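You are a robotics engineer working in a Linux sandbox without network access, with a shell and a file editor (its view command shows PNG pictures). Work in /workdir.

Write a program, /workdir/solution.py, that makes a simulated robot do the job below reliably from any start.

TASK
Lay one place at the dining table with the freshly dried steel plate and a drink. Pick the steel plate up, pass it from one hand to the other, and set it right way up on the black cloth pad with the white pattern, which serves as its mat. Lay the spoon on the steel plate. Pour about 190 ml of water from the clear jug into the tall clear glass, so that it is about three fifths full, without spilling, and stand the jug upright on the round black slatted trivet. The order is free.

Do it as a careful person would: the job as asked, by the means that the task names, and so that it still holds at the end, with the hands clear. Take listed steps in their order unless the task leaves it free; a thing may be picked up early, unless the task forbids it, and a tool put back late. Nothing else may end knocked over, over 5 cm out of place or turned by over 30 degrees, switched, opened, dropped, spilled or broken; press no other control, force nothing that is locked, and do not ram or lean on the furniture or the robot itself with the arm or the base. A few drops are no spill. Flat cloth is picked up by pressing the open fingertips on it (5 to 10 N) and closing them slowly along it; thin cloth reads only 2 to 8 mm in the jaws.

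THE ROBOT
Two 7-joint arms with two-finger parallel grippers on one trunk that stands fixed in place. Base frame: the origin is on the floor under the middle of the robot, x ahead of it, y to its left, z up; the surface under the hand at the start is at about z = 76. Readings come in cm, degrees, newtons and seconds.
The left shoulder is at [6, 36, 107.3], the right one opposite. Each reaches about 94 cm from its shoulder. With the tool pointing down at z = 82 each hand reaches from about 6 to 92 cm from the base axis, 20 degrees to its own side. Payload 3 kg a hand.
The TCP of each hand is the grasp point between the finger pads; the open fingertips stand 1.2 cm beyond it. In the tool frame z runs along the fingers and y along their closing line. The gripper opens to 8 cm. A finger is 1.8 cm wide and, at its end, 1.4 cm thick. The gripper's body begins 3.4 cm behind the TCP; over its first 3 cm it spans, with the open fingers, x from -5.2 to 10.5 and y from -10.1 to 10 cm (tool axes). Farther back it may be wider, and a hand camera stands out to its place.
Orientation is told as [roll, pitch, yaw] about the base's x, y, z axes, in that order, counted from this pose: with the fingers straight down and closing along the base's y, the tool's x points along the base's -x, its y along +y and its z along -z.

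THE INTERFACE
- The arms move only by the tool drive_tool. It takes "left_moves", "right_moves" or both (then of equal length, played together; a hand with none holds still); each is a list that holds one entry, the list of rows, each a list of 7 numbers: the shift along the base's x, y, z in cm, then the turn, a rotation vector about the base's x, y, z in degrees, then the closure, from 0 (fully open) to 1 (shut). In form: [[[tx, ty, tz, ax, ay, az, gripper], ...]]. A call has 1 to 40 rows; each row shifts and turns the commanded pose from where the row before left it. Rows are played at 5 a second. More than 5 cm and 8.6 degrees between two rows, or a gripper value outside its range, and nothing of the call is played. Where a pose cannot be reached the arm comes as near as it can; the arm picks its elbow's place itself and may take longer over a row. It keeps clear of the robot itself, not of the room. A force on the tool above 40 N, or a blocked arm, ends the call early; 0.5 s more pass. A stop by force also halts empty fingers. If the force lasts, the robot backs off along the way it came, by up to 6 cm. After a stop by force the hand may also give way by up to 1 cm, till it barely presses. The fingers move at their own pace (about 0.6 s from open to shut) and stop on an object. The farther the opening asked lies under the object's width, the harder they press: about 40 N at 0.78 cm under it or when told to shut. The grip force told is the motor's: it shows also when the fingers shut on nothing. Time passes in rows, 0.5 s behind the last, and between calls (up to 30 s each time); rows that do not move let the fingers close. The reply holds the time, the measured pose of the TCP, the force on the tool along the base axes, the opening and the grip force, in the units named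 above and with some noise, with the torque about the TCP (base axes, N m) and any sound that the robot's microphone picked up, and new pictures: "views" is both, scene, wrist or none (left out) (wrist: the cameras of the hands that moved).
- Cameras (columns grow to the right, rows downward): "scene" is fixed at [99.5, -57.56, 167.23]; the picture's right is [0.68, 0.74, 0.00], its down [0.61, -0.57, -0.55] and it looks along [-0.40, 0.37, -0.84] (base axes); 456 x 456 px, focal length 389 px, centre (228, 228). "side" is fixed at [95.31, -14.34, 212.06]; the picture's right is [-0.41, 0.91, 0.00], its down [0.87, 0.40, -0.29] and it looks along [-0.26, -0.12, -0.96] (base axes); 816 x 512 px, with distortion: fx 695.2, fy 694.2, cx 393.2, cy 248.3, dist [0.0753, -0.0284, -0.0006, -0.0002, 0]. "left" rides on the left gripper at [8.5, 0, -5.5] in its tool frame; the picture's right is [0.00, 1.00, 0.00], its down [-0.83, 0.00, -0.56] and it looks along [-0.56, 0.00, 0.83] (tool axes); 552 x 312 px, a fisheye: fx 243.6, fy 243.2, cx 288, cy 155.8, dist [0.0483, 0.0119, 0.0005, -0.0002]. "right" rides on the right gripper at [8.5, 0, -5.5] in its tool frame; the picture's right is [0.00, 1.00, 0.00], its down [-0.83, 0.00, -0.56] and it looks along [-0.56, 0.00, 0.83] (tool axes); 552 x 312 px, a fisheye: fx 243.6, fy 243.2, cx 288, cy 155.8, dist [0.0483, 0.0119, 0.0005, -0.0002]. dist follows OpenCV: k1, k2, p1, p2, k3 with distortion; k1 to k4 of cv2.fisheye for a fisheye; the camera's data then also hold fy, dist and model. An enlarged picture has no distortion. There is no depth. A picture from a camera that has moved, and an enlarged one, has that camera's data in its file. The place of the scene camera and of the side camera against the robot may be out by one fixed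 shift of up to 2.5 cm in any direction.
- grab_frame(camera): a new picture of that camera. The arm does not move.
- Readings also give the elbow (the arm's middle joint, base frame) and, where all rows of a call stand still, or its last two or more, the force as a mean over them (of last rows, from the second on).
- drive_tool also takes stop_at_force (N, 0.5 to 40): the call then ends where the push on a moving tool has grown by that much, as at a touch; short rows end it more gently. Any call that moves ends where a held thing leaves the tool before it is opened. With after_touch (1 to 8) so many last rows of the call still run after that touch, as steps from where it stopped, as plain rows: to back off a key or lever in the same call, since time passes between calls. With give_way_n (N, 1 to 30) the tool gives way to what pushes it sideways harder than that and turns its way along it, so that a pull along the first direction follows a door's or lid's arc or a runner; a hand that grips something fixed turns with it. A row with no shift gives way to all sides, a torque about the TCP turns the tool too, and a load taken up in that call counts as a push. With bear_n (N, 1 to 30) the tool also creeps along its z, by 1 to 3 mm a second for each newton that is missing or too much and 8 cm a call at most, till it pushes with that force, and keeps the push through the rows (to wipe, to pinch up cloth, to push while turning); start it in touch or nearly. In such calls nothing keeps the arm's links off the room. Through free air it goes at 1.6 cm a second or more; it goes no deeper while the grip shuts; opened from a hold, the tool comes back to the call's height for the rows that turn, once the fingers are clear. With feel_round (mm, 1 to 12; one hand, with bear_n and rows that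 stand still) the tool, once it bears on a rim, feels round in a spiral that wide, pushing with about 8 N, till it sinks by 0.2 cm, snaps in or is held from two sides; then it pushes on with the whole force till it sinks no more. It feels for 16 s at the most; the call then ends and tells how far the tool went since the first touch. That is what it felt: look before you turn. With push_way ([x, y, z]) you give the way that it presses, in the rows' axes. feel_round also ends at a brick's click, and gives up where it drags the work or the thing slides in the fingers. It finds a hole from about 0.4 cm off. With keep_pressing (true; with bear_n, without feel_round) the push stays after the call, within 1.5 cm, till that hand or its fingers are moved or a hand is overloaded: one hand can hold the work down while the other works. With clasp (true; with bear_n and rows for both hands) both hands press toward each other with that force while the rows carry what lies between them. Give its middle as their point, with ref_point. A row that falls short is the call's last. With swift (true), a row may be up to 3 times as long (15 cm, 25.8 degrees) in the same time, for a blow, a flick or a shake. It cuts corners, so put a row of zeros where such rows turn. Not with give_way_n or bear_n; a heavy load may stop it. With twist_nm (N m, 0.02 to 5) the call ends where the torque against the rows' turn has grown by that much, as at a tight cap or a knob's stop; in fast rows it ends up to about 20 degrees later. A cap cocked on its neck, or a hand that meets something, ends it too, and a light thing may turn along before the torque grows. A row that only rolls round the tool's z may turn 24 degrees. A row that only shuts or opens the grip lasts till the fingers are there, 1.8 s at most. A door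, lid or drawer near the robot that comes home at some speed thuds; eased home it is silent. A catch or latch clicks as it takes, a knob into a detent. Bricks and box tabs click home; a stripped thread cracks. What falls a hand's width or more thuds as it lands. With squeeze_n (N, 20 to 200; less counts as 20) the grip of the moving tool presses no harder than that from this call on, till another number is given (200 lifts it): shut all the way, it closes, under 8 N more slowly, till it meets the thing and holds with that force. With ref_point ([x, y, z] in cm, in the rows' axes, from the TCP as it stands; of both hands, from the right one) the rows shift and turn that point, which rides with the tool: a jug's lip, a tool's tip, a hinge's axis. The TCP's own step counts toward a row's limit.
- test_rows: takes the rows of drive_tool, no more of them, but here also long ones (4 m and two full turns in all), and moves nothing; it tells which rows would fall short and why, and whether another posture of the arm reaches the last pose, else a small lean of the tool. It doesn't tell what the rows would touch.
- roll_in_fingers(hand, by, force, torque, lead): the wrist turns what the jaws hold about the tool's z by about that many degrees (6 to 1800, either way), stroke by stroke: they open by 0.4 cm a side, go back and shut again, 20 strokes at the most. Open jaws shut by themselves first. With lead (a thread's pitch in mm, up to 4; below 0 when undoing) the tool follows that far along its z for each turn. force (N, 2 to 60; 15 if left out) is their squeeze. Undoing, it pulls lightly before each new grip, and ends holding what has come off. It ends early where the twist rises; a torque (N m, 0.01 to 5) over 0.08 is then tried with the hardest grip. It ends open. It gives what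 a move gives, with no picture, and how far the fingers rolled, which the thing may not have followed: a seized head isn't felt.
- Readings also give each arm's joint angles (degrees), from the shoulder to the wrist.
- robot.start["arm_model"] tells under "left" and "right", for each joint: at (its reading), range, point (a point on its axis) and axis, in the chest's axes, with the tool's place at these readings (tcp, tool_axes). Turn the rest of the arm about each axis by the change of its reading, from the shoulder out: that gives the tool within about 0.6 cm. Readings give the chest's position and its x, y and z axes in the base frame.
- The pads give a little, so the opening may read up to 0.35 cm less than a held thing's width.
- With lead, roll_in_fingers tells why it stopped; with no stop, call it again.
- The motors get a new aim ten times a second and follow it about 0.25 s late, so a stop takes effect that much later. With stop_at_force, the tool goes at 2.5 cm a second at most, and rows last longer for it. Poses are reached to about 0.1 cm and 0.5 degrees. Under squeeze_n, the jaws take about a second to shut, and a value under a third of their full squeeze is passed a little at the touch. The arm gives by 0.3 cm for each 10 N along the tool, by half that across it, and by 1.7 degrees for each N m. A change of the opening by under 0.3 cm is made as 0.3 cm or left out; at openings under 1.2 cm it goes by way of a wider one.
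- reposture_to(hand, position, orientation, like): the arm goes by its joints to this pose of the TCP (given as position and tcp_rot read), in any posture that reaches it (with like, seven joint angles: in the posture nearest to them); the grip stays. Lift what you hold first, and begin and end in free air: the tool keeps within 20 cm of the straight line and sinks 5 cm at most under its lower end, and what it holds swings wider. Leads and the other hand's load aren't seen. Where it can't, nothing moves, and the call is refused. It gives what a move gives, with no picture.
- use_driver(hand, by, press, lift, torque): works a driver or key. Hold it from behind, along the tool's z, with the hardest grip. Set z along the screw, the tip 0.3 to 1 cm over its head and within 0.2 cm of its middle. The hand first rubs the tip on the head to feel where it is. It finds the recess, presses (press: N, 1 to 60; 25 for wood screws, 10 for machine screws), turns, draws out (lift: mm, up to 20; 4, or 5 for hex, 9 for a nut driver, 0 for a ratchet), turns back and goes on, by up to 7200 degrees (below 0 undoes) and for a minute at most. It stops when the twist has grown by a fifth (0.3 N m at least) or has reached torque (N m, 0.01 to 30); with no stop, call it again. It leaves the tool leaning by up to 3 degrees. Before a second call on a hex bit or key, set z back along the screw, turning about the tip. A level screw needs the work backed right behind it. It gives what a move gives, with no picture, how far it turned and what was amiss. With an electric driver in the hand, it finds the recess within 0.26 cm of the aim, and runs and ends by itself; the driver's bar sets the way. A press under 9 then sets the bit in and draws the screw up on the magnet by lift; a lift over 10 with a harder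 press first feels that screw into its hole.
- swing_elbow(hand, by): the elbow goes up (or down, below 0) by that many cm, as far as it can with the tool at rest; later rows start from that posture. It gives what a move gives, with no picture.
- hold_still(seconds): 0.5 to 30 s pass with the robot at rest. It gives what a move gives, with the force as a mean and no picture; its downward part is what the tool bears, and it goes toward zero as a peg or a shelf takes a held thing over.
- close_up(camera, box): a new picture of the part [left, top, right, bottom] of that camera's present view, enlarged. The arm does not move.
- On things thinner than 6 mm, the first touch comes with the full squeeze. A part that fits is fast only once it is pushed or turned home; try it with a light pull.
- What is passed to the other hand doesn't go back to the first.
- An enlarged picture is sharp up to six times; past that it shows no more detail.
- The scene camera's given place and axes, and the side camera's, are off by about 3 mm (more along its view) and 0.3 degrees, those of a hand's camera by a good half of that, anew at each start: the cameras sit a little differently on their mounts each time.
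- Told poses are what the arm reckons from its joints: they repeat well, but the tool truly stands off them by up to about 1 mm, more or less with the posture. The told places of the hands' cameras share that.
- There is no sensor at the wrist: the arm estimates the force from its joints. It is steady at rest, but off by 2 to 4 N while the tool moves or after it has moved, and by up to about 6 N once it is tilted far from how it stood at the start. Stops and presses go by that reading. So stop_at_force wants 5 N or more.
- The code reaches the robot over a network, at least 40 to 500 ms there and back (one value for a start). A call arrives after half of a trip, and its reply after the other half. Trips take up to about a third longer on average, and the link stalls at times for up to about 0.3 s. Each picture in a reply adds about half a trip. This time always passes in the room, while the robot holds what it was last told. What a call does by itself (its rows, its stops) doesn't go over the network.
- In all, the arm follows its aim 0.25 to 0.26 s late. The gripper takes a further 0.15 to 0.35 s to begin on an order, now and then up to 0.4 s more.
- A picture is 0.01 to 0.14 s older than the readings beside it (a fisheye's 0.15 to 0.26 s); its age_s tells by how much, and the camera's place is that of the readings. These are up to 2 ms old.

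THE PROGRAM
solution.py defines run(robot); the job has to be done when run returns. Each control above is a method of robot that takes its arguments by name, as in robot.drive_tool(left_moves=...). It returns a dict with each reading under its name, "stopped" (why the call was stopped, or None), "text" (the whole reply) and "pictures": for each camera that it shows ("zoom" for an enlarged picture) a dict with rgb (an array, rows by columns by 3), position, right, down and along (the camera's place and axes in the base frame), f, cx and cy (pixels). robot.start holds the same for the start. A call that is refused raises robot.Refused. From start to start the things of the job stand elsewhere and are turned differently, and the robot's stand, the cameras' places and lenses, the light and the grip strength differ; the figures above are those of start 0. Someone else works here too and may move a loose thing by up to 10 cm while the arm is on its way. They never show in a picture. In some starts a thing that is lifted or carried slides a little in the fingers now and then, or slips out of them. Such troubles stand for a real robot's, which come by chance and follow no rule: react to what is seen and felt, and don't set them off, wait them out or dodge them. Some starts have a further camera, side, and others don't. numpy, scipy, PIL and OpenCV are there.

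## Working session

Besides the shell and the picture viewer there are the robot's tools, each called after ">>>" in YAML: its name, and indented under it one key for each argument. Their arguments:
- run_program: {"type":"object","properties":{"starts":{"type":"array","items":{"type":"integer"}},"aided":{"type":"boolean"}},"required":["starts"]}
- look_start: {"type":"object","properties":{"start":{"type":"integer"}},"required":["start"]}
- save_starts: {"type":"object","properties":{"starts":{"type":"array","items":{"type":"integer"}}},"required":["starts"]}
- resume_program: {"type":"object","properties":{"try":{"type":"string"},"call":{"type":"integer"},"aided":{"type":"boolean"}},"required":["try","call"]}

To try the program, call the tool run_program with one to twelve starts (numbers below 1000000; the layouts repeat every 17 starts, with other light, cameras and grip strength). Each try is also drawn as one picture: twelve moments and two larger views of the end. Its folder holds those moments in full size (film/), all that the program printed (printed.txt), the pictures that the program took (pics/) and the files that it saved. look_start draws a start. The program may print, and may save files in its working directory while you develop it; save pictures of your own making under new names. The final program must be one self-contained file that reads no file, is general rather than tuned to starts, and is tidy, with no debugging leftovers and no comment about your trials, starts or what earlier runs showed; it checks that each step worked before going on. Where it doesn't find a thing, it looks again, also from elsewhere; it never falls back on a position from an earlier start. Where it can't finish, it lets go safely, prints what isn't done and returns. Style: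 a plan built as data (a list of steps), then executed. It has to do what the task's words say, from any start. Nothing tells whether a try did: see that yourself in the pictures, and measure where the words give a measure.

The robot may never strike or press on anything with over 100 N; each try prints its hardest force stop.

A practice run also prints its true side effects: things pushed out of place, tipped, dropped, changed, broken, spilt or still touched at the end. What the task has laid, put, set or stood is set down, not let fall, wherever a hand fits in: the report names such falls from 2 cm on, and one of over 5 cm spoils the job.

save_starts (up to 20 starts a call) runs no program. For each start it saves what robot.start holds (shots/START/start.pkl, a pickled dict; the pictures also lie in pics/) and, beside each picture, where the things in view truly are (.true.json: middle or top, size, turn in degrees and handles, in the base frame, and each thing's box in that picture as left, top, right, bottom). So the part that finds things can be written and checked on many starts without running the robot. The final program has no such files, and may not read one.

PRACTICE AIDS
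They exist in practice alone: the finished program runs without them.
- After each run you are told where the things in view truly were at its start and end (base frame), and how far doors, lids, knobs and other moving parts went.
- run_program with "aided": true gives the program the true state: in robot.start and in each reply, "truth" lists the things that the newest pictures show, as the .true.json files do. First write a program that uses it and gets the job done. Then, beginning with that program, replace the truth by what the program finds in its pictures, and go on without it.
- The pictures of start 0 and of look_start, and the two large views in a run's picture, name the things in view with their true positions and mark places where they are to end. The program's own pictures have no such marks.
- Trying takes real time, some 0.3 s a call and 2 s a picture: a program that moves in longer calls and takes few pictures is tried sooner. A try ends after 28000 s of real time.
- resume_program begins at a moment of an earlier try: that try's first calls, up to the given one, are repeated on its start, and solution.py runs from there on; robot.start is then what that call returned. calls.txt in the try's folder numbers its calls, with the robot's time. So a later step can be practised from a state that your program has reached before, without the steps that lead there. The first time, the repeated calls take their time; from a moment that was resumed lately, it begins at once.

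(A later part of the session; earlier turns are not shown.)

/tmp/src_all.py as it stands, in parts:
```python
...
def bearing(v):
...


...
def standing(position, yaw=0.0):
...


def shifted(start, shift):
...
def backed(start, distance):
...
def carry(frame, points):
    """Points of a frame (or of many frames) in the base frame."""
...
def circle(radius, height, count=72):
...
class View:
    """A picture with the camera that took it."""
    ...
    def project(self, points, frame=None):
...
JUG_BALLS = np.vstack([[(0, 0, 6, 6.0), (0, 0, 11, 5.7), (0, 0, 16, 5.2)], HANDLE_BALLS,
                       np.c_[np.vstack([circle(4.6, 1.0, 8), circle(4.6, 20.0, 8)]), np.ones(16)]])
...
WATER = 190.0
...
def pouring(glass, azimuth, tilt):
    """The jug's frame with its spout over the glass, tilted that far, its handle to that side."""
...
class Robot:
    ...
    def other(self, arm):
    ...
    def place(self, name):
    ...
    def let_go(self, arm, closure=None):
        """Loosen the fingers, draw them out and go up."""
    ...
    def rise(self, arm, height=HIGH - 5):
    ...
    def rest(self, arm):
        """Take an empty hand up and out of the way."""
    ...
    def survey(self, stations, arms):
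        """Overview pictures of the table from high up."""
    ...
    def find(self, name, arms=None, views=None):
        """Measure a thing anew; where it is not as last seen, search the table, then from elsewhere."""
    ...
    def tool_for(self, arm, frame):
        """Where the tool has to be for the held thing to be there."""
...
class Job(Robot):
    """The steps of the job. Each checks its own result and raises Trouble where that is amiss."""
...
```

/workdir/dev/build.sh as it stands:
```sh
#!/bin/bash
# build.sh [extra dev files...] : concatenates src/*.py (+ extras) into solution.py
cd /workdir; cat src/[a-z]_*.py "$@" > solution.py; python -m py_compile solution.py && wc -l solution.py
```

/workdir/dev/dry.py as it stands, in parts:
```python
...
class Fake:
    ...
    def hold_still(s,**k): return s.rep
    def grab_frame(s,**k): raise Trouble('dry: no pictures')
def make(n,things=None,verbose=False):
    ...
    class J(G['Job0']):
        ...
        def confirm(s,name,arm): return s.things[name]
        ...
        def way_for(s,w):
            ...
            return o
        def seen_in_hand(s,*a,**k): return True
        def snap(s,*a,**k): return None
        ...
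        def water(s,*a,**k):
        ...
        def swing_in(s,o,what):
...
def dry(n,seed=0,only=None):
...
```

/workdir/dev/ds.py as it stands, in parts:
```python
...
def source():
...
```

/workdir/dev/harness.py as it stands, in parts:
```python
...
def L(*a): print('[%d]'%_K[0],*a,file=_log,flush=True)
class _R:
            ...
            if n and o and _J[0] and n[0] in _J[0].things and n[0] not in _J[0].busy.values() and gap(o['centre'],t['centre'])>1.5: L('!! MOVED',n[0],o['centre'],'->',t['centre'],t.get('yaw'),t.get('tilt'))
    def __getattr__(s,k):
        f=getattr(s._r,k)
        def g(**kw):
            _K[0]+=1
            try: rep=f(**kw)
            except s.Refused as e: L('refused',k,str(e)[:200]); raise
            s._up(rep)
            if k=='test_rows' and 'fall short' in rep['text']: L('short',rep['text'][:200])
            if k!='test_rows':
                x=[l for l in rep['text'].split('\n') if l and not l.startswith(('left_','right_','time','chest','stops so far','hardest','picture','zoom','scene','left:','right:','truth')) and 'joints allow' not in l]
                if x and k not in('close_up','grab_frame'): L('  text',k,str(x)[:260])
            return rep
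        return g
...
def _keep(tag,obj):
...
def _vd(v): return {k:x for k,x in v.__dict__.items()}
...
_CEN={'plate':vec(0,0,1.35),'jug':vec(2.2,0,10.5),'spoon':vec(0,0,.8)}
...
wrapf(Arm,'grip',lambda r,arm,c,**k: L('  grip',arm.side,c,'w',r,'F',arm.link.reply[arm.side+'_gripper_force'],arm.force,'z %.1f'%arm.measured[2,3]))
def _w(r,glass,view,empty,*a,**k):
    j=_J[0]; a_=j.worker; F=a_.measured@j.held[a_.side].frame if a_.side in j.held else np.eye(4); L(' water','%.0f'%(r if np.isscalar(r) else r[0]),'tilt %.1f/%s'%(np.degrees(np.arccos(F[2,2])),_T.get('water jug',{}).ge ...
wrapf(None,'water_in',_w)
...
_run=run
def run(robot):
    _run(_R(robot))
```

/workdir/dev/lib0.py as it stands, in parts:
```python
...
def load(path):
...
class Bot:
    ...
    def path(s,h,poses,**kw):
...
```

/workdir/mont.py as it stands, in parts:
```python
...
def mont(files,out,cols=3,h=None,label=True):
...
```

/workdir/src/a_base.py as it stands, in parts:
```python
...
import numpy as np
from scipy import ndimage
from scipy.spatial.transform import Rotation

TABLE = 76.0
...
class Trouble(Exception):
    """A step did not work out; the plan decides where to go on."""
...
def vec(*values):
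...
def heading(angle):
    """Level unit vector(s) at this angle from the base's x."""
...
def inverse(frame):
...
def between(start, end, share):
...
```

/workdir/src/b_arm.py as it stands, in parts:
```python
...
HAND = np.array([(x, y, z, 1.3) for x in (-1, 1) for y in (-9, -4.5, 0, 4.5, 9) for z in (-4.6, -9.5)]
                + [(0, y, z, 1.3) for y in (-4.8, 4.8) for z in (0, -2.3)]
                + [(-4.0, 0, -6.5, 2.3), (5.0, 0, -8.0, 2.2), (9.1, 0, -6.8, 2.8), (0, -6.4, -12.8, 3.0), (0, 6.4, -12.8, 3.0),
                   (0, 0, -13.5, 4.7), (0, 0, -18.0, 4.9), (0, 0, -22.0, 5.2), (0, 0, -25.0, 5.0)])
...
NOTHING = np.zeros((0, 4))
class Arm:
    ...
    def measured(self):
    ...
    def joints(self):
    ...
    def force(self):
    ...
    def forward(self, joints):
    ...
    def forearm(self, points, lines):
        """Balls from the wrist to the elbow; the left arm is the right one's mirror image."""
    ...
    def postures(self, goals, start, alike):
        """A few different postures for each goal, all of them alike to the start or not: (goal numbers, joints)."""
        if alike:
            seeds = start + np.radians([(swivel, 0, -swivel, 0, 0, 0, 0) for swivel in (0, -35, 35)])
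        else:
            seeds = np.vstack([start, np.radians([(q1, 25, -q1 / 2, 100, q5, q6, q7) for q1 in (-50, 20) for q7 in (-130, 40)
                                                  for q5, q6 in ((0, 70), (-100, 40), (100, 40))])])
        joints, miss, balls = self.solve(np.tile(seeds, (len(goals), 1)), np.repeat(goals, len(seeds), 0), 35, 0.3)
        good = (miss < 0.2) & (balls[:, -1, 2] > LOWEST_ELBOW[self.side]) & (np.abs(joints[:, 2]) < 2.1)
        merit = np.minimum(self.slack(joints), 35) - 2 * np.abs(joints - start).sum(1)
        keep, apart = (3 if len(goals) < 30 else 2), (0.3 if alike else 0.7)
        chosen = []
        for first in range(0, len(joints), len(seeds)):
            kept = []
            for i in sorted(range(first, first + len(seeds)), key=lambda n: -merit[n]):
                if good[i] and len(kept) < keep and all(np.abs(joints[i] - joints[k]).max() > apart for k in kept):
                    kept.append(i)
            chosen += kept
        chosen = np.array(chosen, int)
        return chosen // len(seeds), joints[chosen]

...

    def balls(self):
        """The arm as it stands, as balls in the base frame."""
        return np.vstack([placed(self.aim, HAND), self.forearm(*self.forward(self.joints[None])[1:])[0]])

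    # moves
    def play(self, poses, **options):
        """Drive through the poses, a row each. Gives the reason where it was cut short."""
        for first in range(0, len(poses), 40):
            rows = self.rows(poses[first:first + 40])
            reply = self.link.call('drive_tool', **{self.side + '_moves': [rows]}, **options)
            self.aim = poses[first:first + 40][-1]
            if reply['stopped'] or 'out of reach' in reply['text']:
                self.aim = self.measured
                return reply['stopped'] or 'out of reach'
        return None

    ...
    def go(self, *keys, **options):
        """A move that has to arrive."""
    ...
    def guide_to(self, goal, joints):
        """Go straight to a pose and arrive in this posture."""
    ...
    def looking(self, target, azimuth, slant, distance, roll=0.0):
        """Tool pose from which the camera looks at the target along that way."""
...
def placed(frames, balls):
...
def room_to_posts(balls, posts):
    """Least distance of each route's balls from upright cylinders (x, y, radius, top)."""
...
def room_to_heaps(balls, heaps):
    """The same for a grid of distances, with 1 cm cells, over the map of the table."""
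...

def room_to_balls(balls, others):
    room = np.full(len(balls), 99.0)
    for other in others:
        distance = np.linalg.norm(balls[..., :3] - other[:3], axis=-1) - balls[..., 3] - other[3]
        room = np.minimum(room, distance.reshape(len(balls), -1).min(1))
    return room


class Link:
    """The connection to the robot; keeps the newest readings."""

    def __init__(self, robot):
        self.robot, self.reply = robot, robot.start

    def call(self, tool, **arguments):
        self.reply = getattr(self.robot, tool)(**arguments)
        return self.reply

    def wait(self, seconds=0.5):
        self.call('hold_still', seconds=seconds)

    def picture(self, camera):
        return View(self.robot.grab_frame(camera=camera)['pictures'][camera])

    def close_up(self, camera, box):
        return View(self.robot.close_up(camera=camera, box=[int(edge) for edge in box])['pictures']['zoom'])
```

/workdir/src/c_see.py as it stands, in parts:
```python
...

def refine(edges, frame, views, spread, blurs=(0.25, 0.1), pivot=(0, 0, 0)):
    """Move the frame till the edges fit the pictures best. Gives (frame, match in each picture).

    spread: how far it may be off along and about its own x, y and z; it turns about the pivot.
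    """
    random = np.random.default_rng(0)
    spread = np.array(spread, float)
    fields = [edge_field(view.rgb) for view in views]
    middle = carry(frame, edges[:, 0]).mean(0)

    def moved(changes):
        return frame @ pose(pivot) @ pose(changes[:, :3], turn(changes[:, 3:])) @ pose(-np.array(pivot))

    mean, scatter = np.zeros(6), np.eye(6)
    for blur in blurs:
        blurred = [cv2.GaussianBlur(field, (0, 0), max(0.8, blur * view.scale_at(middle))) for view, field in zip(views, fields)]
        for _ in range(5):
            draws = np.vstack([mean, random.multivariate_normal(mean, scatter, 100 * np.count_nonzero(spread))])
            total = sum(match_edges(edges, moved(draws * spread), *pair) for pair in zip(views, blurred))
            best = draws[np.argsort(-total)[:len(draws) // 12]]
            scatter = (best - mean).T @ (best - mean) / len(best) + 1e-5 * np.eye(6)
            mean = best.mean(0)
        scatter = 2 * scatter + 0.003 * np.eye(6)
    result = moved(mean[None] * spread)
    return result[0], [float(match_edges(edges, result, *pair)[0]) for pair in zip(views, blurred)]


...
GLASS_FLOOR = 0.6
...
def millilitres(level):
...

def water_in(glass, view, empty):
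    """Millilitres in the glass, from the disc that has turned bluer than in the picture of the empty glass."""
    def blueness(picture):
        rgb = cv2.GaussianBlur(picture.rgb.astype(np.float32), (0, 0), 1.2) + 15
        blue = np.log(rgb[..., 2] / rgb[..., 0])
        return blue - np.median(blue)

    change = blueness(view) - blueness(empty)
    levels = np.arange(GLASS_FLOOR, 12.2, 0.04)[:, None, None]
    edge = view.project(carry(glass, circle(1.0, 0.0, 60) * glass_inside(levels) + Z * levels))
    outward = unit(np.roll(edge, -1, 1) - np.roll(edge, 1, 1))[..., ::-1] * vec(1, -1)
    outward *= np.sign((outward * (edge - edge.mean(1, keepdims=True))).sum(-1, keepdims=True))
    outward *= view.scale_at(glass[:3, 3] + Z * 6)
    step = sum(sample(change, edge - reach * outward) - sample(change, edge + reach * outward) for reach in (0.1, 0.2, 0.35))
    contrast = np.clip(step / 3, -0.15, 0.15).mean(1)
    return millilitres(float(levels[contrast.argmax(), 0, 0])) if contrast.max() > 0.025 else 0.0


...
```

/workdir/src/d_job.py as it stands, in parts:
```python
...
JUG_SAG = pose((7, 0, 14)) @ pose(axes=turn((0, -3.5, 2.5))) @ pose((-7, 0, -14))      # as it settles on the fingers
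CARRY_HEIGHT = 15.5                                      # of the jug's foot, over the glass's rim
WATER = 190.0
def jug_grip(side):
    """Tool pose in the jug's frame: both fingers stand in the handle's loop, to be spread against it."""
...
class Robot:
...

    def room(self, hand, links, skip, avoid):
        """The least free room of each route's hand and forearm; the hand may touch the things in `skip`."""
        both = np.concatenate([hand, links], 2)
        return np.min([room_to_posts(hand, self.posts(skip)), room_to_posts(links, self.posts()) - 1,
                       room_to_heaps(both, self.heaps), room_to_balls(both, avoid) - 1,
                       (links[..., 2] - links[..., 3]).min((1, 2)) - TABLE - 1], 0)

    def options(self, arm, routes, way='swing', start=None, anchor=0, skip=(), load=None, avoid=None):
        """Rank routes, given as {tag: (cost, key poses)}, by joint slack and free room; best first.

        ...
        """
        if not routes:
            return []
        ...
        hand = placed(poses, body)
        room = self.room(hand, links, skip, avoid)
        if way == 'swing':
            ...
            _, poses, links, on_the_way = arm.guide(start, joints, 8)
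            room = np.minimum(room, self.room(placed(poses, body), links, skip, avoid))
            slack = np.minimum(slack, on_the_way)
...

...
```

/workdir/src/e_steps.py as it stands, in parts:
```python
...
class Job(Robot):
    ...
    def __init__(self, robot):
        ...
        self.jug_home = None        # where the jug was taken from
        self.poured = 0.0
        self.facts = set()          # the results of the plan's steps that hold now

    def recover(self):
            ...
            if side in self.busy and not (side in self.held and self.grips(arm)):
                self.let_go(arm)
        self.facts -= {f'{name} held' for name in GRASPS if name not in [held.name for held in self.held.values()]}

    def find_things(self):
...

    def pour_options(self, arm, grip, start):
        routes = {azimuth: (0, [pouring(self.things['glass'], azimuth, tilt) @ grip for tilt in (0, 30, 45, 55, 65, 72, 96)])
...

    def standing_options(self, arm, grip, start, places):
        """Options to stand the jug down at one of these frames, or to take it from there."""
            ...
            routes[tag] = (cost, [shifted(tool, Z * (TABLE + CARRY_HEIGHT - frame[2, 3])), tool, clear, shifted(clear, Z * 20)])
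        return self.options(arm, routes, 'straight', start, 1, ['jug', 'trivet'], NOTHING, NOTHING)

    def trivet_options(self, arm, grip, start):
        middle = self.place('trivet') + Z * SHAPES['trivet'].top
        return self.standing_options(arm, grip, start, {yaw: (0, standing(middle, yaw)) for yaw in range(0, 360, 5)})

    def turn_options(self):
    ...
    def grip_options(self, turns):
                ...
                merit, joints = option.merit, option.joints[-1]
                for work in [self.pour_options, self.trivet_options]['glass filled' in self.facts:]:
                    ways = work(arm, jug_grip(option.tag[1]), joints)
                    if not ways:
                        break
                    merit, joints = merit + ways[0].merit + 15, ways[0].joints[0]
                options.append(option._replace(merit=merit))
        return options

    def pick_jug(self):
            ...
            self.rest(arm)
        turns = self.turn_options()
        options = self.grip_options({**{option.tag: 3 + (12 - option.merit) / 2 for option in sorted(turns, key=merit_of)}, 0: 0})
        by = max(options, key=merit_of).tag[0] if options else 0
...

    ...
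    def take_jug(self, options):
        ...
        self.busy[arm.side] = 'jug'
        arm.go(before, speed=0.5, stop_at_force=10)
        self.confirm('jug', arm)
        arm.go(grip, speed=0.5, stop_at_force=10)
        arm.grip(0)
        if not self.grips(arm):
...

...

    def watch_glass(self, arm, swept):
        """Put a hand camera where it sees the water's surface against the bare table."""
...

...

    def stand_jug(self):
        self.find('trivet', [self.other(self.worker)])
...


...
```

View /tmp/v/a.png

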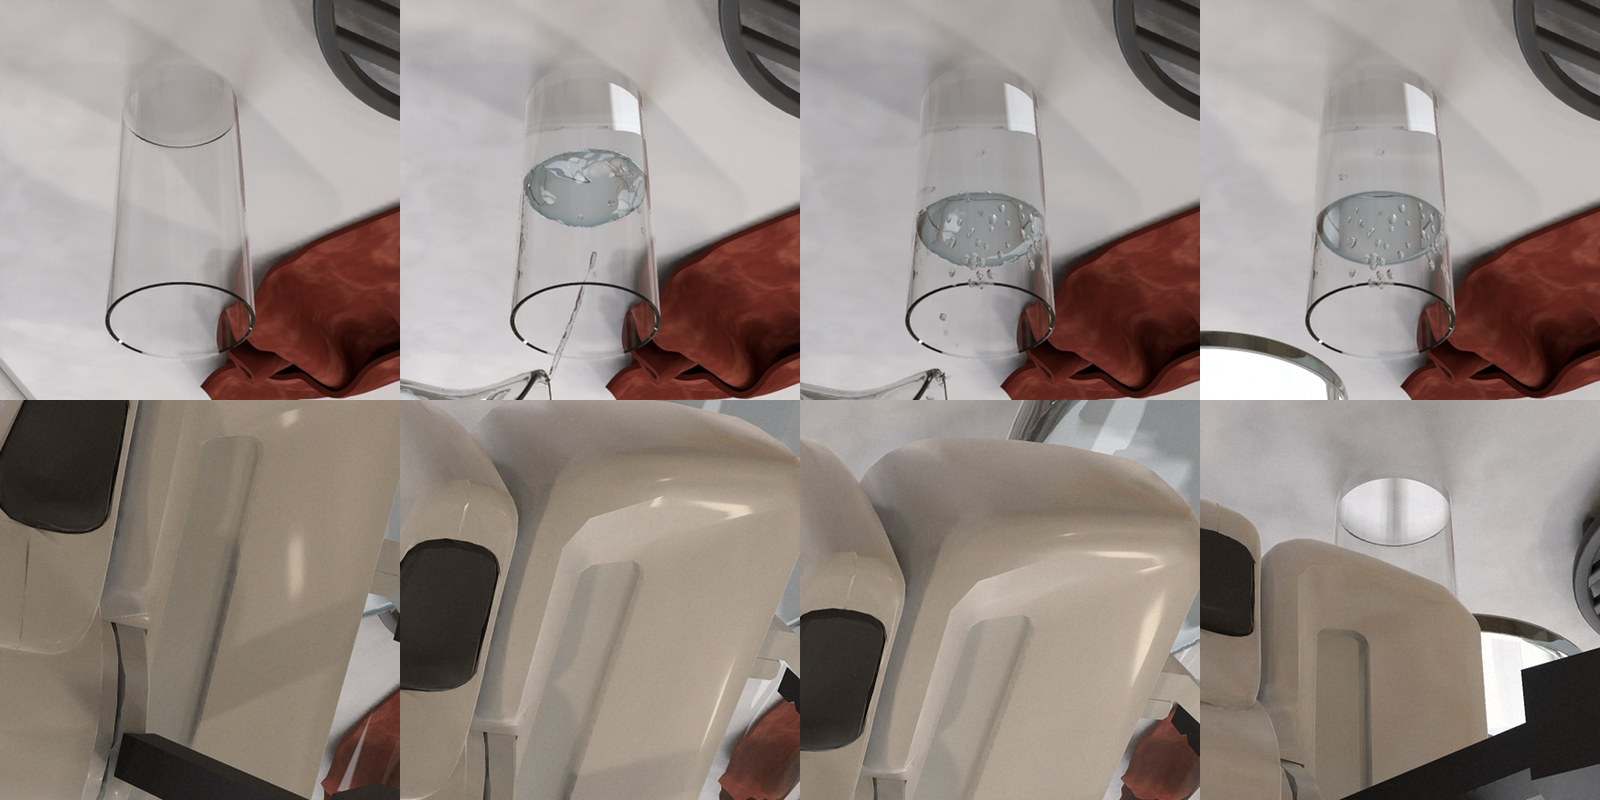

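```bash
cd /workdir && cat > dev/kv.py <<'EOF'
"""kv.py files... : draw kept refine data (red = start, green = result)"""
import sys; sys.path.insert(0,'/workdir/dev'); sys.path.insert(0,'/workdir'); from ds import *
G=source(); globals().update(G)
from mont import mont
def mkview(d):
    v=View.__new__(View); v.__dict__.update(d); return v
def draw(v,edges,frames,cols=((255,0,0),(0,200,0),(0,0,255))):
    im=v.rgb.copy()
    for f,c in zip(frames,cols):
        for p in v.project(carry(f,edges[:,0])): cv2.circle(im,(int(p[0]),int(p[1])),max(1,im.shape[0]//300),c,-1)
    return im
if __name__=='__main__':
    ims=[]
    for f in sys.argv[1:]:
        edges,frame,views,r,T=pickle.load(open(f,'rb'))
        ims+=[draw(mkview(v),edges,[frame,r[0]]) for v in views]
    mont(ims,'/tmp/v/a.png',min(4,len(ims)),400)
EOF
python dev/kv.py runs/023_start0/keep/{169,173,188}_refine.pkl runs/023_start5/keep/{170,173,193}_refine.pkl
```

```text
(no output)
```

View /tmp/v/a.png

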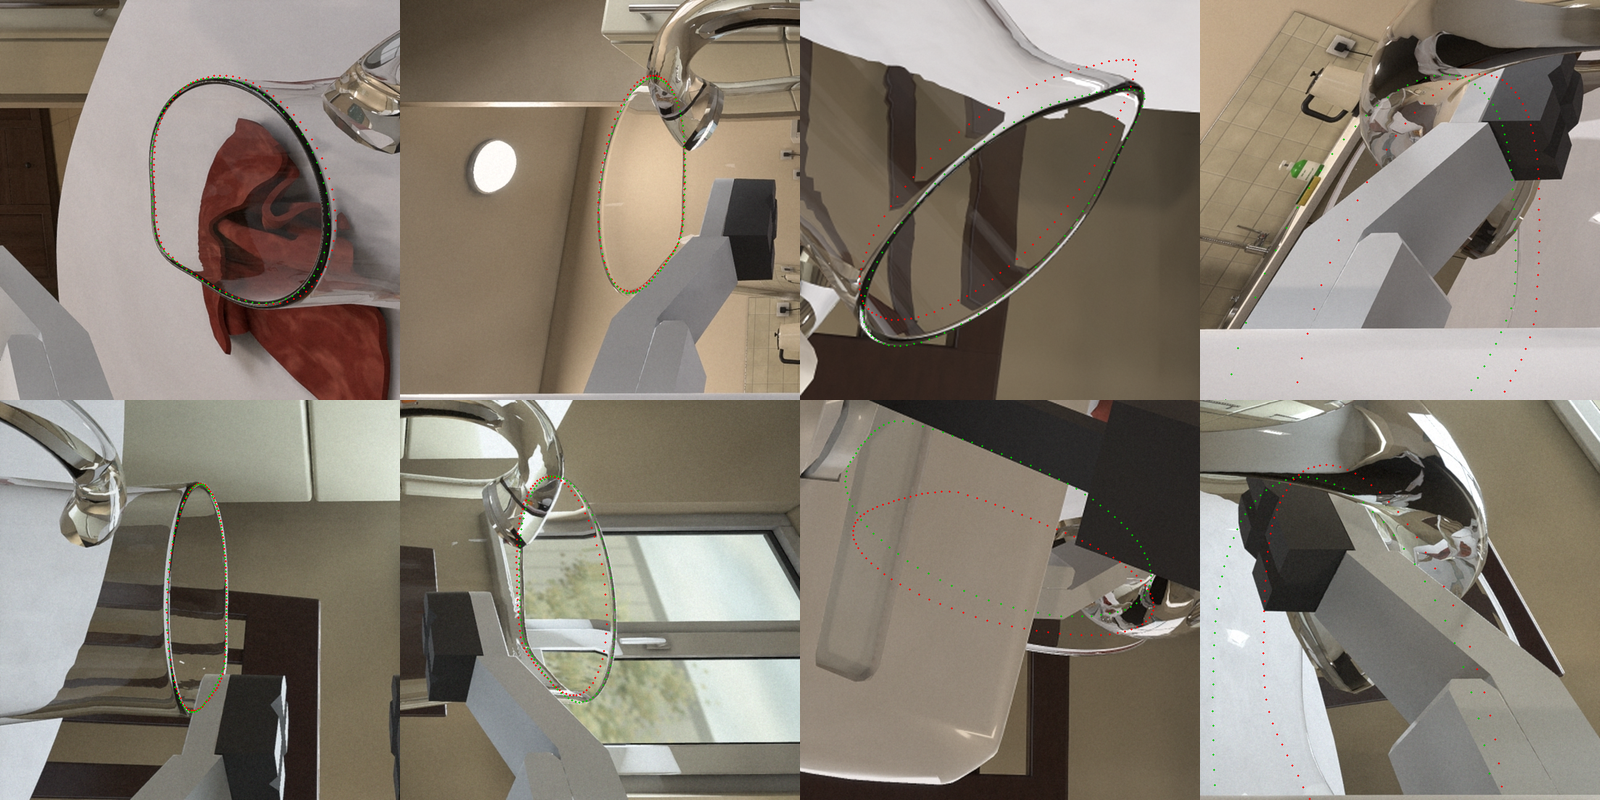

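```bash
cd /workdir && python - <<'EOF'
p='src/e_steps.py'; s=open(p).read()
a=s.index('    def pour_options('); b=s.index('    def standing_options(')
s=s[:a]+'''    def watch_options(self, arm):
        """Options for a hand camera to see the glass from the side, best against the bare table."""
        glass, posts, routes = self.place('glass'), self.posts(['glass', 'jug']), {}
        for azimuth in range(0, 360, 20):
            behind = np.c_[glass + heading(azimuth) * vec(4, 9, 14)[:, None], np.full(3, 3.0)][None]
            clutter = np.clip(-min(room_to_posts(behind, posts)[0], room_to_heaps(behind, self.heaps)[0]), 0, 2)
            for slant, distance in ((48, 36), (60, 36), (48, 50), (60, 50), (68, 62)):
                for roll in (0, -60, 60):
                    goal = arm.looking(glass + Z * 9, azimuth, slant, distance, roll)
                    if np.linalg.norm(goal[:3, 3] - arm.shoulder) < 92:
                        routes[azimuth, slant, distance, roll] = (clutter + distance / 15 + abs(slant - 57) / 10, [goal])
        return self.options(arm, routes, avoid=NOTHING)

    def swept(self, option, grip):
        """The balls of the arm and the jug at each key of the option."""
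        return option.arm.body(option.joints, placed(inverse(grip), JUG_BALLS))

    def lookouts_for(self, option, grip):
        """Those of the other hand's places that keep out of the way of this pouring and see the glass all through it."""
        watcher, swept = self.other(option.arm), self.swept(option, grip)
        lookouts = self.lookouts[watcher.side]
        if not lookouts:
            return []
        shares = np.linspace(0.1, 0.85, 12)[:, None]
        cameras = np.array([(lookout.route[0] @ watcher.mount)[None, :3, 3] for lookout in lookouts])
        sights = cameras * (1 - shares) + (self.place('glass') + Z * 6) * shares
        clear = room_to_balls(np.dstack([sights, np.tile(1 + 4 * shares, (len(sights), 1, 1))]), swept[3:].reshape(-1, 4))
        room = room_to_balls(watcher.body(np.array([lookout.joints[0] for lookout in lookouts])), swept.reshape(-1, 4))
        return sorted([lookout._replace(merit=lookout.merit + min(clear[i], 4) / 2 + min(room[i], 8) / 2)
                       for i, lookout in enumerate(lookouts) if clear[i] > 0.5 and room[i] > 4], key=merit_of, reverse=True)

    def pour_options(self, arm, grip, start):
        routes = {azimuth: (0, [pouring(self.things['glass'], azimuth, tilt) @ grip for tilt in (0, 30, 45, 55, 65, 78, 92)])
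                  for azimuth in range(0, 360, 10)}
        options = self.options(arm, routes, 'straight', start, 3, ['jug', 'glass'], placed(inverse(grip), JUG_BALLS), NOTHING)
        watched = [(option, self.lookouts_for(option, grip)) for option in {o.tag: o for o in options[::-1]}.values()]
        return sorted([option._replace(merit=option.merit + lookouts[0].merit - 12) for option, lookouts in watched if lookouts],
                      key=merit_of, reverse=True)

'''+s[b:]
s=s.replace('''        turns = self.turn_options()
''','''        self.lookouts = {side: self.watch_options(arm) for side, arm in self.arms.items()}
        turns = self.turn_options()
''')
s=s.replace('''        arm.go(before, speed=0.5, stop_at_force=10)
        self.confirm('jug', arm)
        arm.go(grip, speed=0.5, stop_at_force=10)
''','''        arm.go(before, speed=0.5, stop_at_force=10)
        self.link.picture(arm.side)
        arm.go(grip, speed=0.5, stop_at_force=10)
''')
a=s.index('    def watch_glass('); b=s.index('    def stand_jug(')
s=s[:a]+'''    def water(self, glass, view, empty, most):
        return water_in(glass, view, empty, most)

    def pour(self):
        arm, watcher = self.worker, self.other(self.worker)
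        self.find('glass', [watcher])
        self.rest(watcher)
        self.lookouts[watcher.side] = self.watch_options(watcher)
        option, grip = self.way_for(self.pour_options), inverse(self.held[arm.side].frame)
        arm.guide_to(option.route[0], option.joints[0])
        routes = {lookout.tag: (-lookout.merit, lookout.route) for lookout in self.lookouts_for(option, grip)}
        self.swing_in(self.options(watcher, routes, avoid=self.swept(option, grip).reshape(-1, 4)), 'watch the glass')
        seen = self.confirm('glass', watcher)
        glass = between(self.things['glass'], seen, 0.3)

        def tilt_to(*tilts, **options):
            arm.go(*[self.tool_for(arm, pouring(glass, option.tag, tilt)) for tilt in tilts], **options)

        def snap_glass():
            return self.snap(watcher, carry(seen, np.vstack([circle(5.5, -1, 8), circle(5.5, 14, 8)])))

        tilt_to(30, 45, speed=1.2, spin=2.5)
        self.seen_in_hand(arm, [watcher], (0.4, 0.4, 0.4, 1.0, 1.5, 1.5), (7, 0, 14))
        empty, tilt = snap_glass(), 45.0
        try:
            while self.poured < WATER - 6 and tilt < 92:
                more = 2.5 if self.poured < 10 else np.clip((WATER - self.poured) / 45, 0.25, 2.0)
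                tilt += more
                tilt_to(tilt, speed=0.4, spin=0.4)
                self.link.wait(1.0 if self.poured < 10 else 2.5)
                self.poured = self.water(seen, snap_glass(), empty, self.poured + 45 * more + 40)
        finally:
            tilt_to(*[back for back in (72, 65, 55, 45) if back < tilt], speed=1.5, spin=3)
            self.poured = self.water(seen, snap_glass(), empty, self.poured + 40)
            tilt_to(30, 0, speed=1.5, spin=3)
        self.rest(watcher)

'''+s[b:]
s=s.replace('''        self.poured = 0.0
''','''        self.lookouts = {}          # for each side: from where its camera can watch the glass
        self.poured = 0.0
''')
s=s.replace('''                self.let_go(arm)
        self.facts -=''','''                self.let_go(arm)
            self.rise(arm)
        self.facts -=''')
open(p,'w').write(s)

p='src/b_arm.py'; s=open(p).read()
s=s.replace('''    def balls(self):
        """The arm as it stands, as balls in the base frame."""
        return np.vstack([placed(self.aim, HAND), self.forearm(*self.forward(self.joints[None])[1:])[0]])
''','''    def body(self, joints, load=NOTHING):
        """The hand, its load and the forearm in each of these postures, as balls in the base frame."""
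        tools, points, lines = self.forward(joints)
        return np.concatenate([placed(tools, np.vstack([HAND, load])), self.forearm(points, lines)], 1)

    def balls(self):
        return self.body(self.joints[None])[0]
''')
s=s.replace('''            if reply['stopped'] or 'out of reach' in reply['text']:
                self.aim = self.measured
                return reply['stopped'] or 'out of reach'
''','''            reason = reply['stopped'] or next((sign for sign in ('out of reach', 'leant on') if sign in reply['text']), None)
            if reason:
                self.aim = self.measured
                return reason
''')
a=s.index('def room_to_balls('); b=s.index('class Link')
s=s[:a]+'''def room_to_balls(balls, others):
    if not len(others):
        return np.full(len(balls), 99.0)
    flat = balls.reshape(-1, 4)
    room = np.full(len(flat), 99.0)
    for radius in np.unique(others[:, 3]):
        room = np.minimum(room, cdist(others[others[:, 3] == radius, :3], flat[:, :3]).min(0) - radius)
    return (room - flat[:, 3]).reshape(len(balls), -1).min(1)


'''+s[b:]
open(p,'w').write(s)
p='src/a_base.py'; s=open(p).read()
s=s.replace("from scipy import ndimage\n","from scipy import ndimage\nfrom scipy.spatial.distance import cdist\n")
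open(p,'w').write(s)
p='src/c_see.py'; s=open(p).read()
s=s.replace("def water_in(glass, view, empty):","def water_in(glass, view, empty, most):")
s=s.replace("    levels = np.arange(GLASS_FLOOR, 12.2, 0.04)[:, None, None]\n","    levels = np.arange(GLASS_FLOOR, 12.2, 0.04)\n    levels = levels[millilitres(levels) <= most][:, None, None]\n")
s=s.replace("            best = draws[np.argsort(-total)[:len(draws) // 12]]","            best = draws[np.argsort(stiffness * (draws ** 2).sum(1) - total)[:len(draws) // 12]]")
s=s.replace("blurs=(0.25, 0.1), pivot=(0, 0, 0)):","blurs=(0.25, 0.1), pivot=(0, 0, 0), stiffness=0.003):")
open(p,'w').write(s)
p='dev/dry.py'; s=open(p).read()
s=s.replace("def grab_frame(s,**k): raise Trouble('dry: no pictures')","def grab_frame(s,camera): return s.start")
s=s.replace("        def seen_in_hand(","        def survey(s,*a): return []\n        def seen_in_hand(")
open(p,'w').write(s)
EOF
cat > dev/d.sh <<'EOF'
#!/bin/bash
cd /workdir; export OMP_NUM_THREADS=1; (python dev/dry.py 0,1,2,3,4,5,6,7,8 $1 > /tmp/d1.txt 2>&1 & python dev/dry.py 9,10,11,12,13,14,15,16 $1 > /tmp/d2.txt 2>&1; wait); cat /tmp/d1.txt /tmp/d2.txt | sed 's/The place is laid.*/ok/' | cut -c1-${2:-300}
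EOF
chmod +x dev/d.sh; ONLY=find_things,pick_jug,pour,stand_jug dev/d.sh
```

```text
 0  ok
      jug:r -105 9/1 | handle:r (0, -1, 24) 65/1 | pour 180 13 | glass:l (300, 60, 36, -60) 24/29 | down r 140 11 4s
 1  stand_jug: the jug has to be taken in another way
Not done: jug on the trivet
      handle:r (0, 1, 24) 35/1 | pour 290 13 | glass:l (300, 60, 36, 0) 25/114 | down r 10 11 4s
 2  ok
      jug:r 120 7/1 | handle:r (0, 1, 24) 65/2 | pour 250 13 | glass:l (320, 60, 36, -60) 25/47 | down r 255 12 4s
 3  ok
      jug:r -90 9/1 | handle:r (0, -1, 24) 40/1 | pour 210 14 | glass:l (280, 60, 36, -60) 26/88 | down r 220 11 6s
 4  ok
      jug:r -45 9/2 | handle:r (0, -1, 24) 56/1 | pour 110 11 | glass:l (220, 60, 36, 0) 22/15 | down r 55 8 6s
 5  ok
      jug:r -210 7/2 | handle:r (0, -1, 14) 54/1 | pour 90 9 | glass:l (340, 68, 62, 0) 17/2 | down r 95 7 4s
 6  ok
      jug:r 15 11/2 | handle:r (0, 1, 24) 62/2 | pour 230 13 | glass:l (280, 60, 36, -60) 25/62 | down r 195 7 5s
 7  ok
      jug:r -105 9/2 | handle:r (0, 1, 24) 64/2 | pour 240 12 | glass:l (320, 60, 36, -60) 23/42 | down r 250 12 4s
 8  ok
      jug:r -105 9/1 | handle:r (0, -1, 24) 40/1 | pour 180 14 | glass:l (280, 60, 36, -60) 25/44 | down r 205 2 4s
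 9  pour: the glass was not found
Not done: glass filled
      jug:r -105 9/1 | handle:r (0, 1, 24) 65/2 | down r 200 12 5s
10  ok
      handle:r (0, -1, 24) 60/1 | pour 200 14 | glass:l (280, 60, 36, -60) 25/66 | down r 175 11 5s
11  ok
      jug:r -105 9/2 | handle:r (0, -1, 24) 39/1 | pour 210 13 | glass:l (280, 60, 36, -60) 25/86 | down r 200 4 5s
12  ok
      jug:r -120 9/1 | handle:r (0, -1, 24) 65/1 | pour 160 13 | glass:l (280, 60, 36, -60) 24/28 | down r 150 11 6s
13  ok
      jug:r -105 9/1 | handle:r (0, -1, 24) 58/1 | pour 210 12 | glass:l (280, 60, 36, -60) 25/95 | down r 175 6 6s
14  ok
      jug:r -90 9/1 | handle:r (0, 1, 24) 65/2 | pour 230 13 | glass:l (280, 60, 36, 0) 24/46 | down r 230 11 4s
15  ok
      jug:r -195 8/1 | handle:r (0, -1, 14) 54/1 | pour 10 10 | glass:l (280, 68, 62, -60) 22/8 | down r 45 12 6s
16  ok
      jug:r -105 9/1 | handle:r (0, 1, 24) 64/2 | pour 240 11 | glass:l (320, 60, 36, -60) 23/42 | down r 250 12 5s
```

```bash
cd /workdir && sed -i 's/^CARRY_HEIGHT = 15.5 /CARRY_HEIGHT = 18.0 /' src/d_job.py && cat > /tmp/t.py <<'EOF'
import sys; ns=list(map(int,sys.argv[1].split(','))); sys.argv=['x']; sys.path.insert(0,'/workdir/dev'); import dry; from dry import *
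for n in ns:
  j=at(n); print('layout',n,{k:j.place(k)[:2].round().tolist() for k in('glass','trivet','jug')})
  for side in ('right','left'):
    arm=j.arms[side]
    for s in (1,-1):
        g=jug_grip(s); mid=j.place('trivet')+Z*1.8; routes={}
        for yaw in range(0,360,5):
            tool=standing(mid,yaw)@g; clear=backed(tool,5); routes[yaw]=(0,[shifted(tool,Z*16),tool,clear,shifted(clear,Z*20)])
        o=j.options(arm,routes,'swing',None,1,['jug','trivet'],NOTHING,NOTHING)
        for br in (1,-1):
            oo={x.tag:x for x in o[::-1] if np.sign(x.joints[1][4])==br}
            if oo: print('  ',side,s,'AB'[br<0],' '.join('%d:%.0f'%(k,oo[k].merit) for k in sorted(oo)))
EOF
OMP_NUM_THREADS=1 python /tmp/t.py 1,3,5,6,8,11,13
```

```text
layout 1 {'glass': [68.0, -23.0], 'trivet': [92.0, -8.0], 'jug': [78.0, -40.0]}
   right 1 B 210:2 215:6 220:9 225:10 230:7 255:7 260:4
   right -1 B 95:3 100:6 105:8 110:7
layout 3 {'glass': [53.0, -17.0], 'trivet': [69.0, -11.0], 'jug': [68.0, -45.0]}
   right 1 B 175:10 180:10 185:11 190:9 195:6
   right -1 B 35:8 40:9 45:10 50:10 55:10 60:10 65:10 70:10 75:10 80:9 85:8 90:8 95:9 100:7 105:5 110:2
   left 1 A 140:8 145:9 150:10 155:11 160:11 165:11 170:11 175:11 180:11 185:10 190:9 195:6
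   left -1 A 35:5 40:9 45:10 50:8
   left -1 B 90:7 95:7 100:7 105:5 110:4
layout 5 {'glass': [72.0, -20.0], 'trivet': [91.0, -19.0], 'jug': [73.0, -50.0]}
   right -1 B 90:5
layout 6 {'glass': [67.0, -29.0], 'trivet': [90.0, -26.0], 'jug': [69.0, -43.0]}
   right 1 B 190:9 195:7 200:5
   right -1 B 60:8 65:7 70:4 80:4 85:7 90:10 95:9 100:2
layout 8 {'glass': [64.0, -26.0], 'trivet': [83.0, -18.0], 'jug': [68.0, -40.0]}
   right 1 B 185:8 190:9 195:9 200:6
   right -1 B 50:6 55:7 60:7 65:7 70:7 75:9 80:9 85:9 90:10 95:10 100:9 105:6
layout 11 {'glass': [65.0, -21.0], 'trivet': [86.0, -8.0], 'jug': [73.0, -40.0]}
   right 1 B 200:9 205:10 210:10 215:9 220:7 225:6
   right -1 B 75:9 80:10 85:10 90:10 95:10 100:10 105:10 110:7
   left 1 A 195:10
   left -1 B 90:7 95:8 100:9 105:8 110:8 115:8 120:6
layout 13 {'glass': [68.0, -32.0], 'trivet': [91.0, -14.0], 'jug': [78.0, -45.0]}
   right 1 B 200:5 205:9 210:9 215:11 220:10 225:10 230:10 235:10 240:8 245:7 250:8 255:8 260:7
   right -1 A 130:4
   right -1 B 80:8 85:10 90:10 95:10 100:10 105:7
```

```bash
cd /workdir && python - <<'EOF'
p='src/b_arm.py'; s=open(p).read()
s=s.replace("for swivel in (0, -35, 35)])","for swivel in (0, -25, 25, -50, 50)])")
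s=s.replace("keep, apart = (3 if len(goals) < 30 else 2), (0.3 if alike else 0.7)","keep, apart = (5, 0.15) if alike else (4 if len(goals) < 100 else 2, 0.5)")
s=s.replace("np.repeat(goals, len(seeds), 0), 35, 0.3)","np.repeat(goals, len(seeds), 0), 35, 0.1 if alike else 0.3)")
open(p,'w').write(s)
p='src/e_steps.py'; s=open(p).read()
s=s.replace('''        return self.standing_options(arm, grip, start, {yaw: (0, standing(middle, yaw)) for yaw in range(0, 360, 5)})
''','''        options = self.standing_options(arm, grip, start, {yaw: (0, standing(middle, yaw)) for yaw in range(0, 360, 5)})
        if options and options[0].merit > 8:
            return options
        beside = {(yaw, way): (2, standing(middle + 1.8 * heading(way), yaw)) for yaw in range(0, 360, 8) for way in (100, 180, 260)}
        return sorted(options + self.standing_options(arm, grip, start, beside), key=merit_of, reverse=True)
''')
open(p,'w').write(s)
EOF
ONLY=find_things,pick_jug,pour,stand_jug dev/d.sh
```

```text
 0  ok
      jug:r -105 9/2 | handle:r (0, -1, 24) 65/1 | pour 180 13 | glass:l (300, 60, 36, -60) 24/30 | down r 140 11 4s
 1  ok
      jug:r -105 9/3 | handle:r (0, -1, 24) 58/1 | pour 160 13 | glass:l (280, 60, 36, -60) 24/34 | down r 170 6 5s
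 2  ok
      jug:r 120 7/2 | handle:r (0, 1, 24) 65/2 | pour 250 13 | glass:l (320, 60, 36, -60) 25/58 | down r 255 12 5s
 3  ok
      jug:r -90 9/2 | handle:r (0, -1, 24) 40/1 | pour 210 14 | glass:l (280, 60, 36, -60) 26/104 | down r 220 11 7s
 4  ok
      jug:r -45 10/4 | handle:r (0, -1, 24) 56/1 | pour 110 11 | glass:l (220, 60, 36, 0) 22/17 | down r 55 8 8s
 5  pour: there is no free way to watch the glass
Not done: glass filled
      jug:r -210 7/2 | handle:r (0, -1, 14) 55/1 | pour 90 9 | down r [ 96 100] 7 6s
 6  ok
      jug:r 15 11/4 | handle:r (0, 1, 24) 62/2 | pour 230 13 | glass:l (280, 60, 36, -60) 25/72 | down r 195 7 7s
 7  ok
      jug:r -105 9/2 | handle:r (0, 1, 24) 64/2 | pour 240 12 | glass:l (320, 60, 36, -60) 23/49 | down r 250 12 5s
 8  ok
      jug:r -105 9/2 | handle:r (0, -1, 24) 40/1 | pour 180 14 | glass:l (280, 60, 36, -60) 25/55 | down r 205 2 6s
 9  pour: the glass was not found
Not done: glass filled
      jug:r -105 9/2 | handle:r (0, 1, 24) 65/2 | down r 195 12 5s
10  ok
      handle:r (0, -1, 24) 62/1 | pour 200 14 | glass:l (280, 60, 36, -60) 25/82 | down r 175 11 6s
11  ok
      jug:r -105 9/2 | handle:r (0, -1, 24) 39/1 | pour 210 13 | glass:l (280, 60, 36, -60) 25/101 | down r 200 4 6s
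12  ok
      jug:r -120 9/3 | handle:r (0, -1, 24) 65/1 | pour 160 13 | glass:l (280, 60, 36, -60) 24/31 | down r 150 11 7s
13  ok
      jug:r -105 9/3 | handle:r (0, -1, 24) 59/1 | pour 210 12 | glass:l (280, 60, 36, -60) 25/111 | down r 175 6 7s
14  ok
      jug:r -90 9/2 | handle:r (0, 1, 24) 66/2 | pour 230 13 | glass:l (280, 60, 36, 0) 24/55 | down r 230 11 5s
15  ok
      jug:r -195 8/2 | handle:r (0, -1, 14) 53/1 | pour 30 10 | glass:l (300, 68, 62, -60) 18/4 | down r 50 12 7s
16  ok
      jug:r -105 9/3 | handle:r (0, 1, 24) 64/2 | pour 240 11 | glass:l (320, 60, 36, -60) 23/51 | down r 250 12 6s
```

```bash
cd /workdir && python - <<'EOF'
p='src/e_steps.py'; s=open(p).read()
s=s.replace("option._replace(merit=option.merit + lookouts[0].merit - 12) for option, lookouts in watched if lookouts]","option._replace(merit=option.merit + lookouts[0].merit + min(len(lookouts), 20) / 4 - 17)\n                       for option, lookouts in watched if lookouts]")
s=s.replace('''                for work in [self.pour_options, self.trivet_options]['glass filled' in self.facts:]:
                    ways = work(arm, jug_grip(option.tag[1]), joints)
                    if not ways:
                        break
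                    merit, joints = merit + ways[0].merit + 15, ways[0].joints[0]
''','''                works = [self.pour_options, self.trivet_options]['glass filled' in self.facts:]
                for work, weight, bonus in zip(works, (2, 1), (30, 0)):
                    ways = work(arm, jug_grip(option.tag[1]), joints)
                    if not ways:
                        break
                    merit, joints = merit + weight * ways[0].merit + bonus, ways[0].joints[0]
''')
open(p,'w').write(s)
p='src/d_job.py'; s=open(p).read()
s=s.replace('''    def room(self, hand, links, skip, avoid):
        """The least free room of each route's hand and forearm; the hand may touch the things in `skip`."""
        both = np.concatenate([hand, links], 2)
        return np.min([room_to_posts(hand, self.posts(skip)), room_to_posts(links, self.posts()) - 1,''','''    def room(self, hand, links, skip, avoid, gone=()):
        """The least free room of each route's hand and forearm; the hand may touch the things in `skip`."""
        both = np.concatenate([hand, links], 2)
        return np.min([room_to_posts(hand, self.posts([*skip, *gone])), room_to_posts(links, self.posts(gone)) - 1,''')
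s=s.replace("skip=(), load=None, avoid=None):","skip=(), load=None, avoid=None, gone=()):")
s=s.replace("room = self.room(hand, links, skip, avoid)","room = self.room(hand, links, skip, avoid, gone)")
s=s.replace("self.room(placed(poses, body), links, skip, avoid))","self.room(placed(poses, body), links, skip, avoid, gone))")
open(p,'w').write(s)
p='src/e_steps.py'; s=open(p).read()
s=s.replace("3, ['jug', 'glass'], placed(inverse(grip), JUG_BALLS), NOTHING)","3, ['glass'], placed(inverse(grip), JUG_BALLS), NOTHING, ['jug'])")
s=s.replace("1, ['jug', 'trivet'], NOTHING, NOTHING)","1, ['trivet'], NOTHING, NOTHING, ['jug'])")
open(p,'w').write(s)
EOF
TRIES=3 ONLY=find_things,pick_jug,pour,stand_jug dev/d.sh
```

```text
 0  ok
      jug:r -105 9/2 | handle:r (0, -1, 24) 78/1 | pour 180 13 | glass:l (300, 60, 36, -60) 24/30 | down r 140 11 4s
 1  ok
      jug:r -105 9/3 | handle:r (0, -1, 24) 74/1 | pour 160 13 | glass:l (280, 60, 36, -60) 24/34 | down r 170 6 6s
 2  ok
      jug:r 120 7/2 | handle:r (0, 1, 24) 78/2 | pour 250 13 | glass:l (320, 60, 36, -60) 25/58 | down r 255 12 5s
 3  ok
      jug:r -90 9/2 | handle:r (0, -1, 24) 80/1 | pour 210 14 | glass:l (280, 60, 36, -60) 26/104 | down r 220 11 7s
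 4  ok
      jug:r 30 11/5 | handle:r (0, -1, 24) 81/1 | pour 210 14 | glass:l (280, 60, 36, -60) 26/102 | down r 200 11 8s
 5  ok
      jug:r -90 9/2 | handle:r (0, -1, 24) 76/2 | pour 220 14 | glass:l (300, 60, 36, 0) 25/97 | down r [184 260] 6 7s
 6  ok
      handle:r (0, -1, 24) 76/1 | pour 200 14 | glass:l (280, 60, 36, -60) 25/80 | down r 185 6 5s
 7  ok
      jug:r -105 9/2 | handle:r (0, 1, 24) 76/2 | pour 240 12 | glass:l (320, 60, 36, -60) 23/49 | down r 250 12 5s
 8  ok
      jug:r -105 9/2 | handle:r (0, -1, 24) 72/1 | pour 180 14 | glass:l (280, 60, 36, -60) 25/55 | down r 205 2 5s
 9  ok
      jug:r -105 9/2 | handle:r (0, -1, 24) 79/2 | pour 190 13 | glass:l (280, 60, 36, 60) 24/47 | down r 195 12 6s
10  ok
      handle:r (0, -1, 24) 79/1 | pour 200 14 | glass:l (280, 60, 36, -60) 25/82 | down r 175 11 6s
11  ok
      jug:r -105 9/2 | handle:r (0, -1, 24) 69/1 | pour 210 13 | glass:l (280, 60, 36, -60) 25/101 | down r 200 4 6s
12  ok
      jug:r -120 9/3 | handle:r (0, -1, 24) 78/1 | pour 160 13 | glass:l (280, 60, 36, -60) 24/31 | down r 150 11 7s
13  ok
      jug:r -105 9/3 | handle:r (0, -1, 24) 72/1 | pour 210 12 | glass:l (280, 60, 36, -60) 25/111 | down r 175 6 8s
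14  ok
      jug:r -90 9/2 | handle:r (0, -1, 24) 79/2 | pour 200 14 | glass:l (280, 60, 36, 0) 24/54 | down r 145 11 5s
15  ok
      jug:r -120 9/2 | handle:r (0, -1, 24) 77/1 | pour 190 14 | glass:l (280, 60, 36, -60) 25/80 | down r [216 260] 8 7s
16  ok
      jug:r -105 9/3 | handle:r (0, 1, 24) 75/2 | pour 240 11 | glass:l (320, 60, 36, -60) 23/51 | down r 250 12 6s
```

```bash
cd /workdir && python - <<'EOF'
p='dev/harness.py'; s=open(p).read()
s=s.replace('''    def __getattr__(s,k):
''','''            j=_J[0]
            for side,h in (j.held.items() if j and n else []):
                if h.name==n[0]:
                    F=j.arms[side].measured@h.frame; e=(carry(F,_CEN[h.name][None])[0]-t['centre'])@j.arms[side].measured[:3,:3]
                    if np.abs(e-_last.get((side,h.name),9)).max()>0.45: _last[side,h.name]=e; L('  held',h.name,side,'err(tool)',e,'w',j.arms[side].width,'tilt %.0f/%s yaw %.0f/%s'%(np.degrees(np.arccos(min(1,F[2,2]))),t.get('tilt'),bearing(F[:3,0]),t.get('yaw')))
    def __getattr__(s,k):
''')
s=s.replace("    _run(_R(robot))","    try: _run(_R(robot))\n    finally: L('end t',_J[0].link.reply['time'],_T.get('tall glass'))")
s=s.replace("def _w(r,glass","_lj=Job.lower_jug\ndef _l(job,o): L(' lower',o.tag,'merit %.1f'%o.merit); _lj(job,o)\nJob.lower_jug=_l\ndef _w(r,glass")
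s=s.replace("; L(' water',","; _keep('water',(glass,_vd(view),_vd(empty))); r<1 and F[2,2]>.4 or L(' water',").replace(",'Fz',a_.force[2]); _keep('water',(glass,_vd(view),_vd(empty)))",")")
open(p,'w').write(s)
EOF
dev/build.sh dev/harness.py
```

```text
1564 solution.py
```

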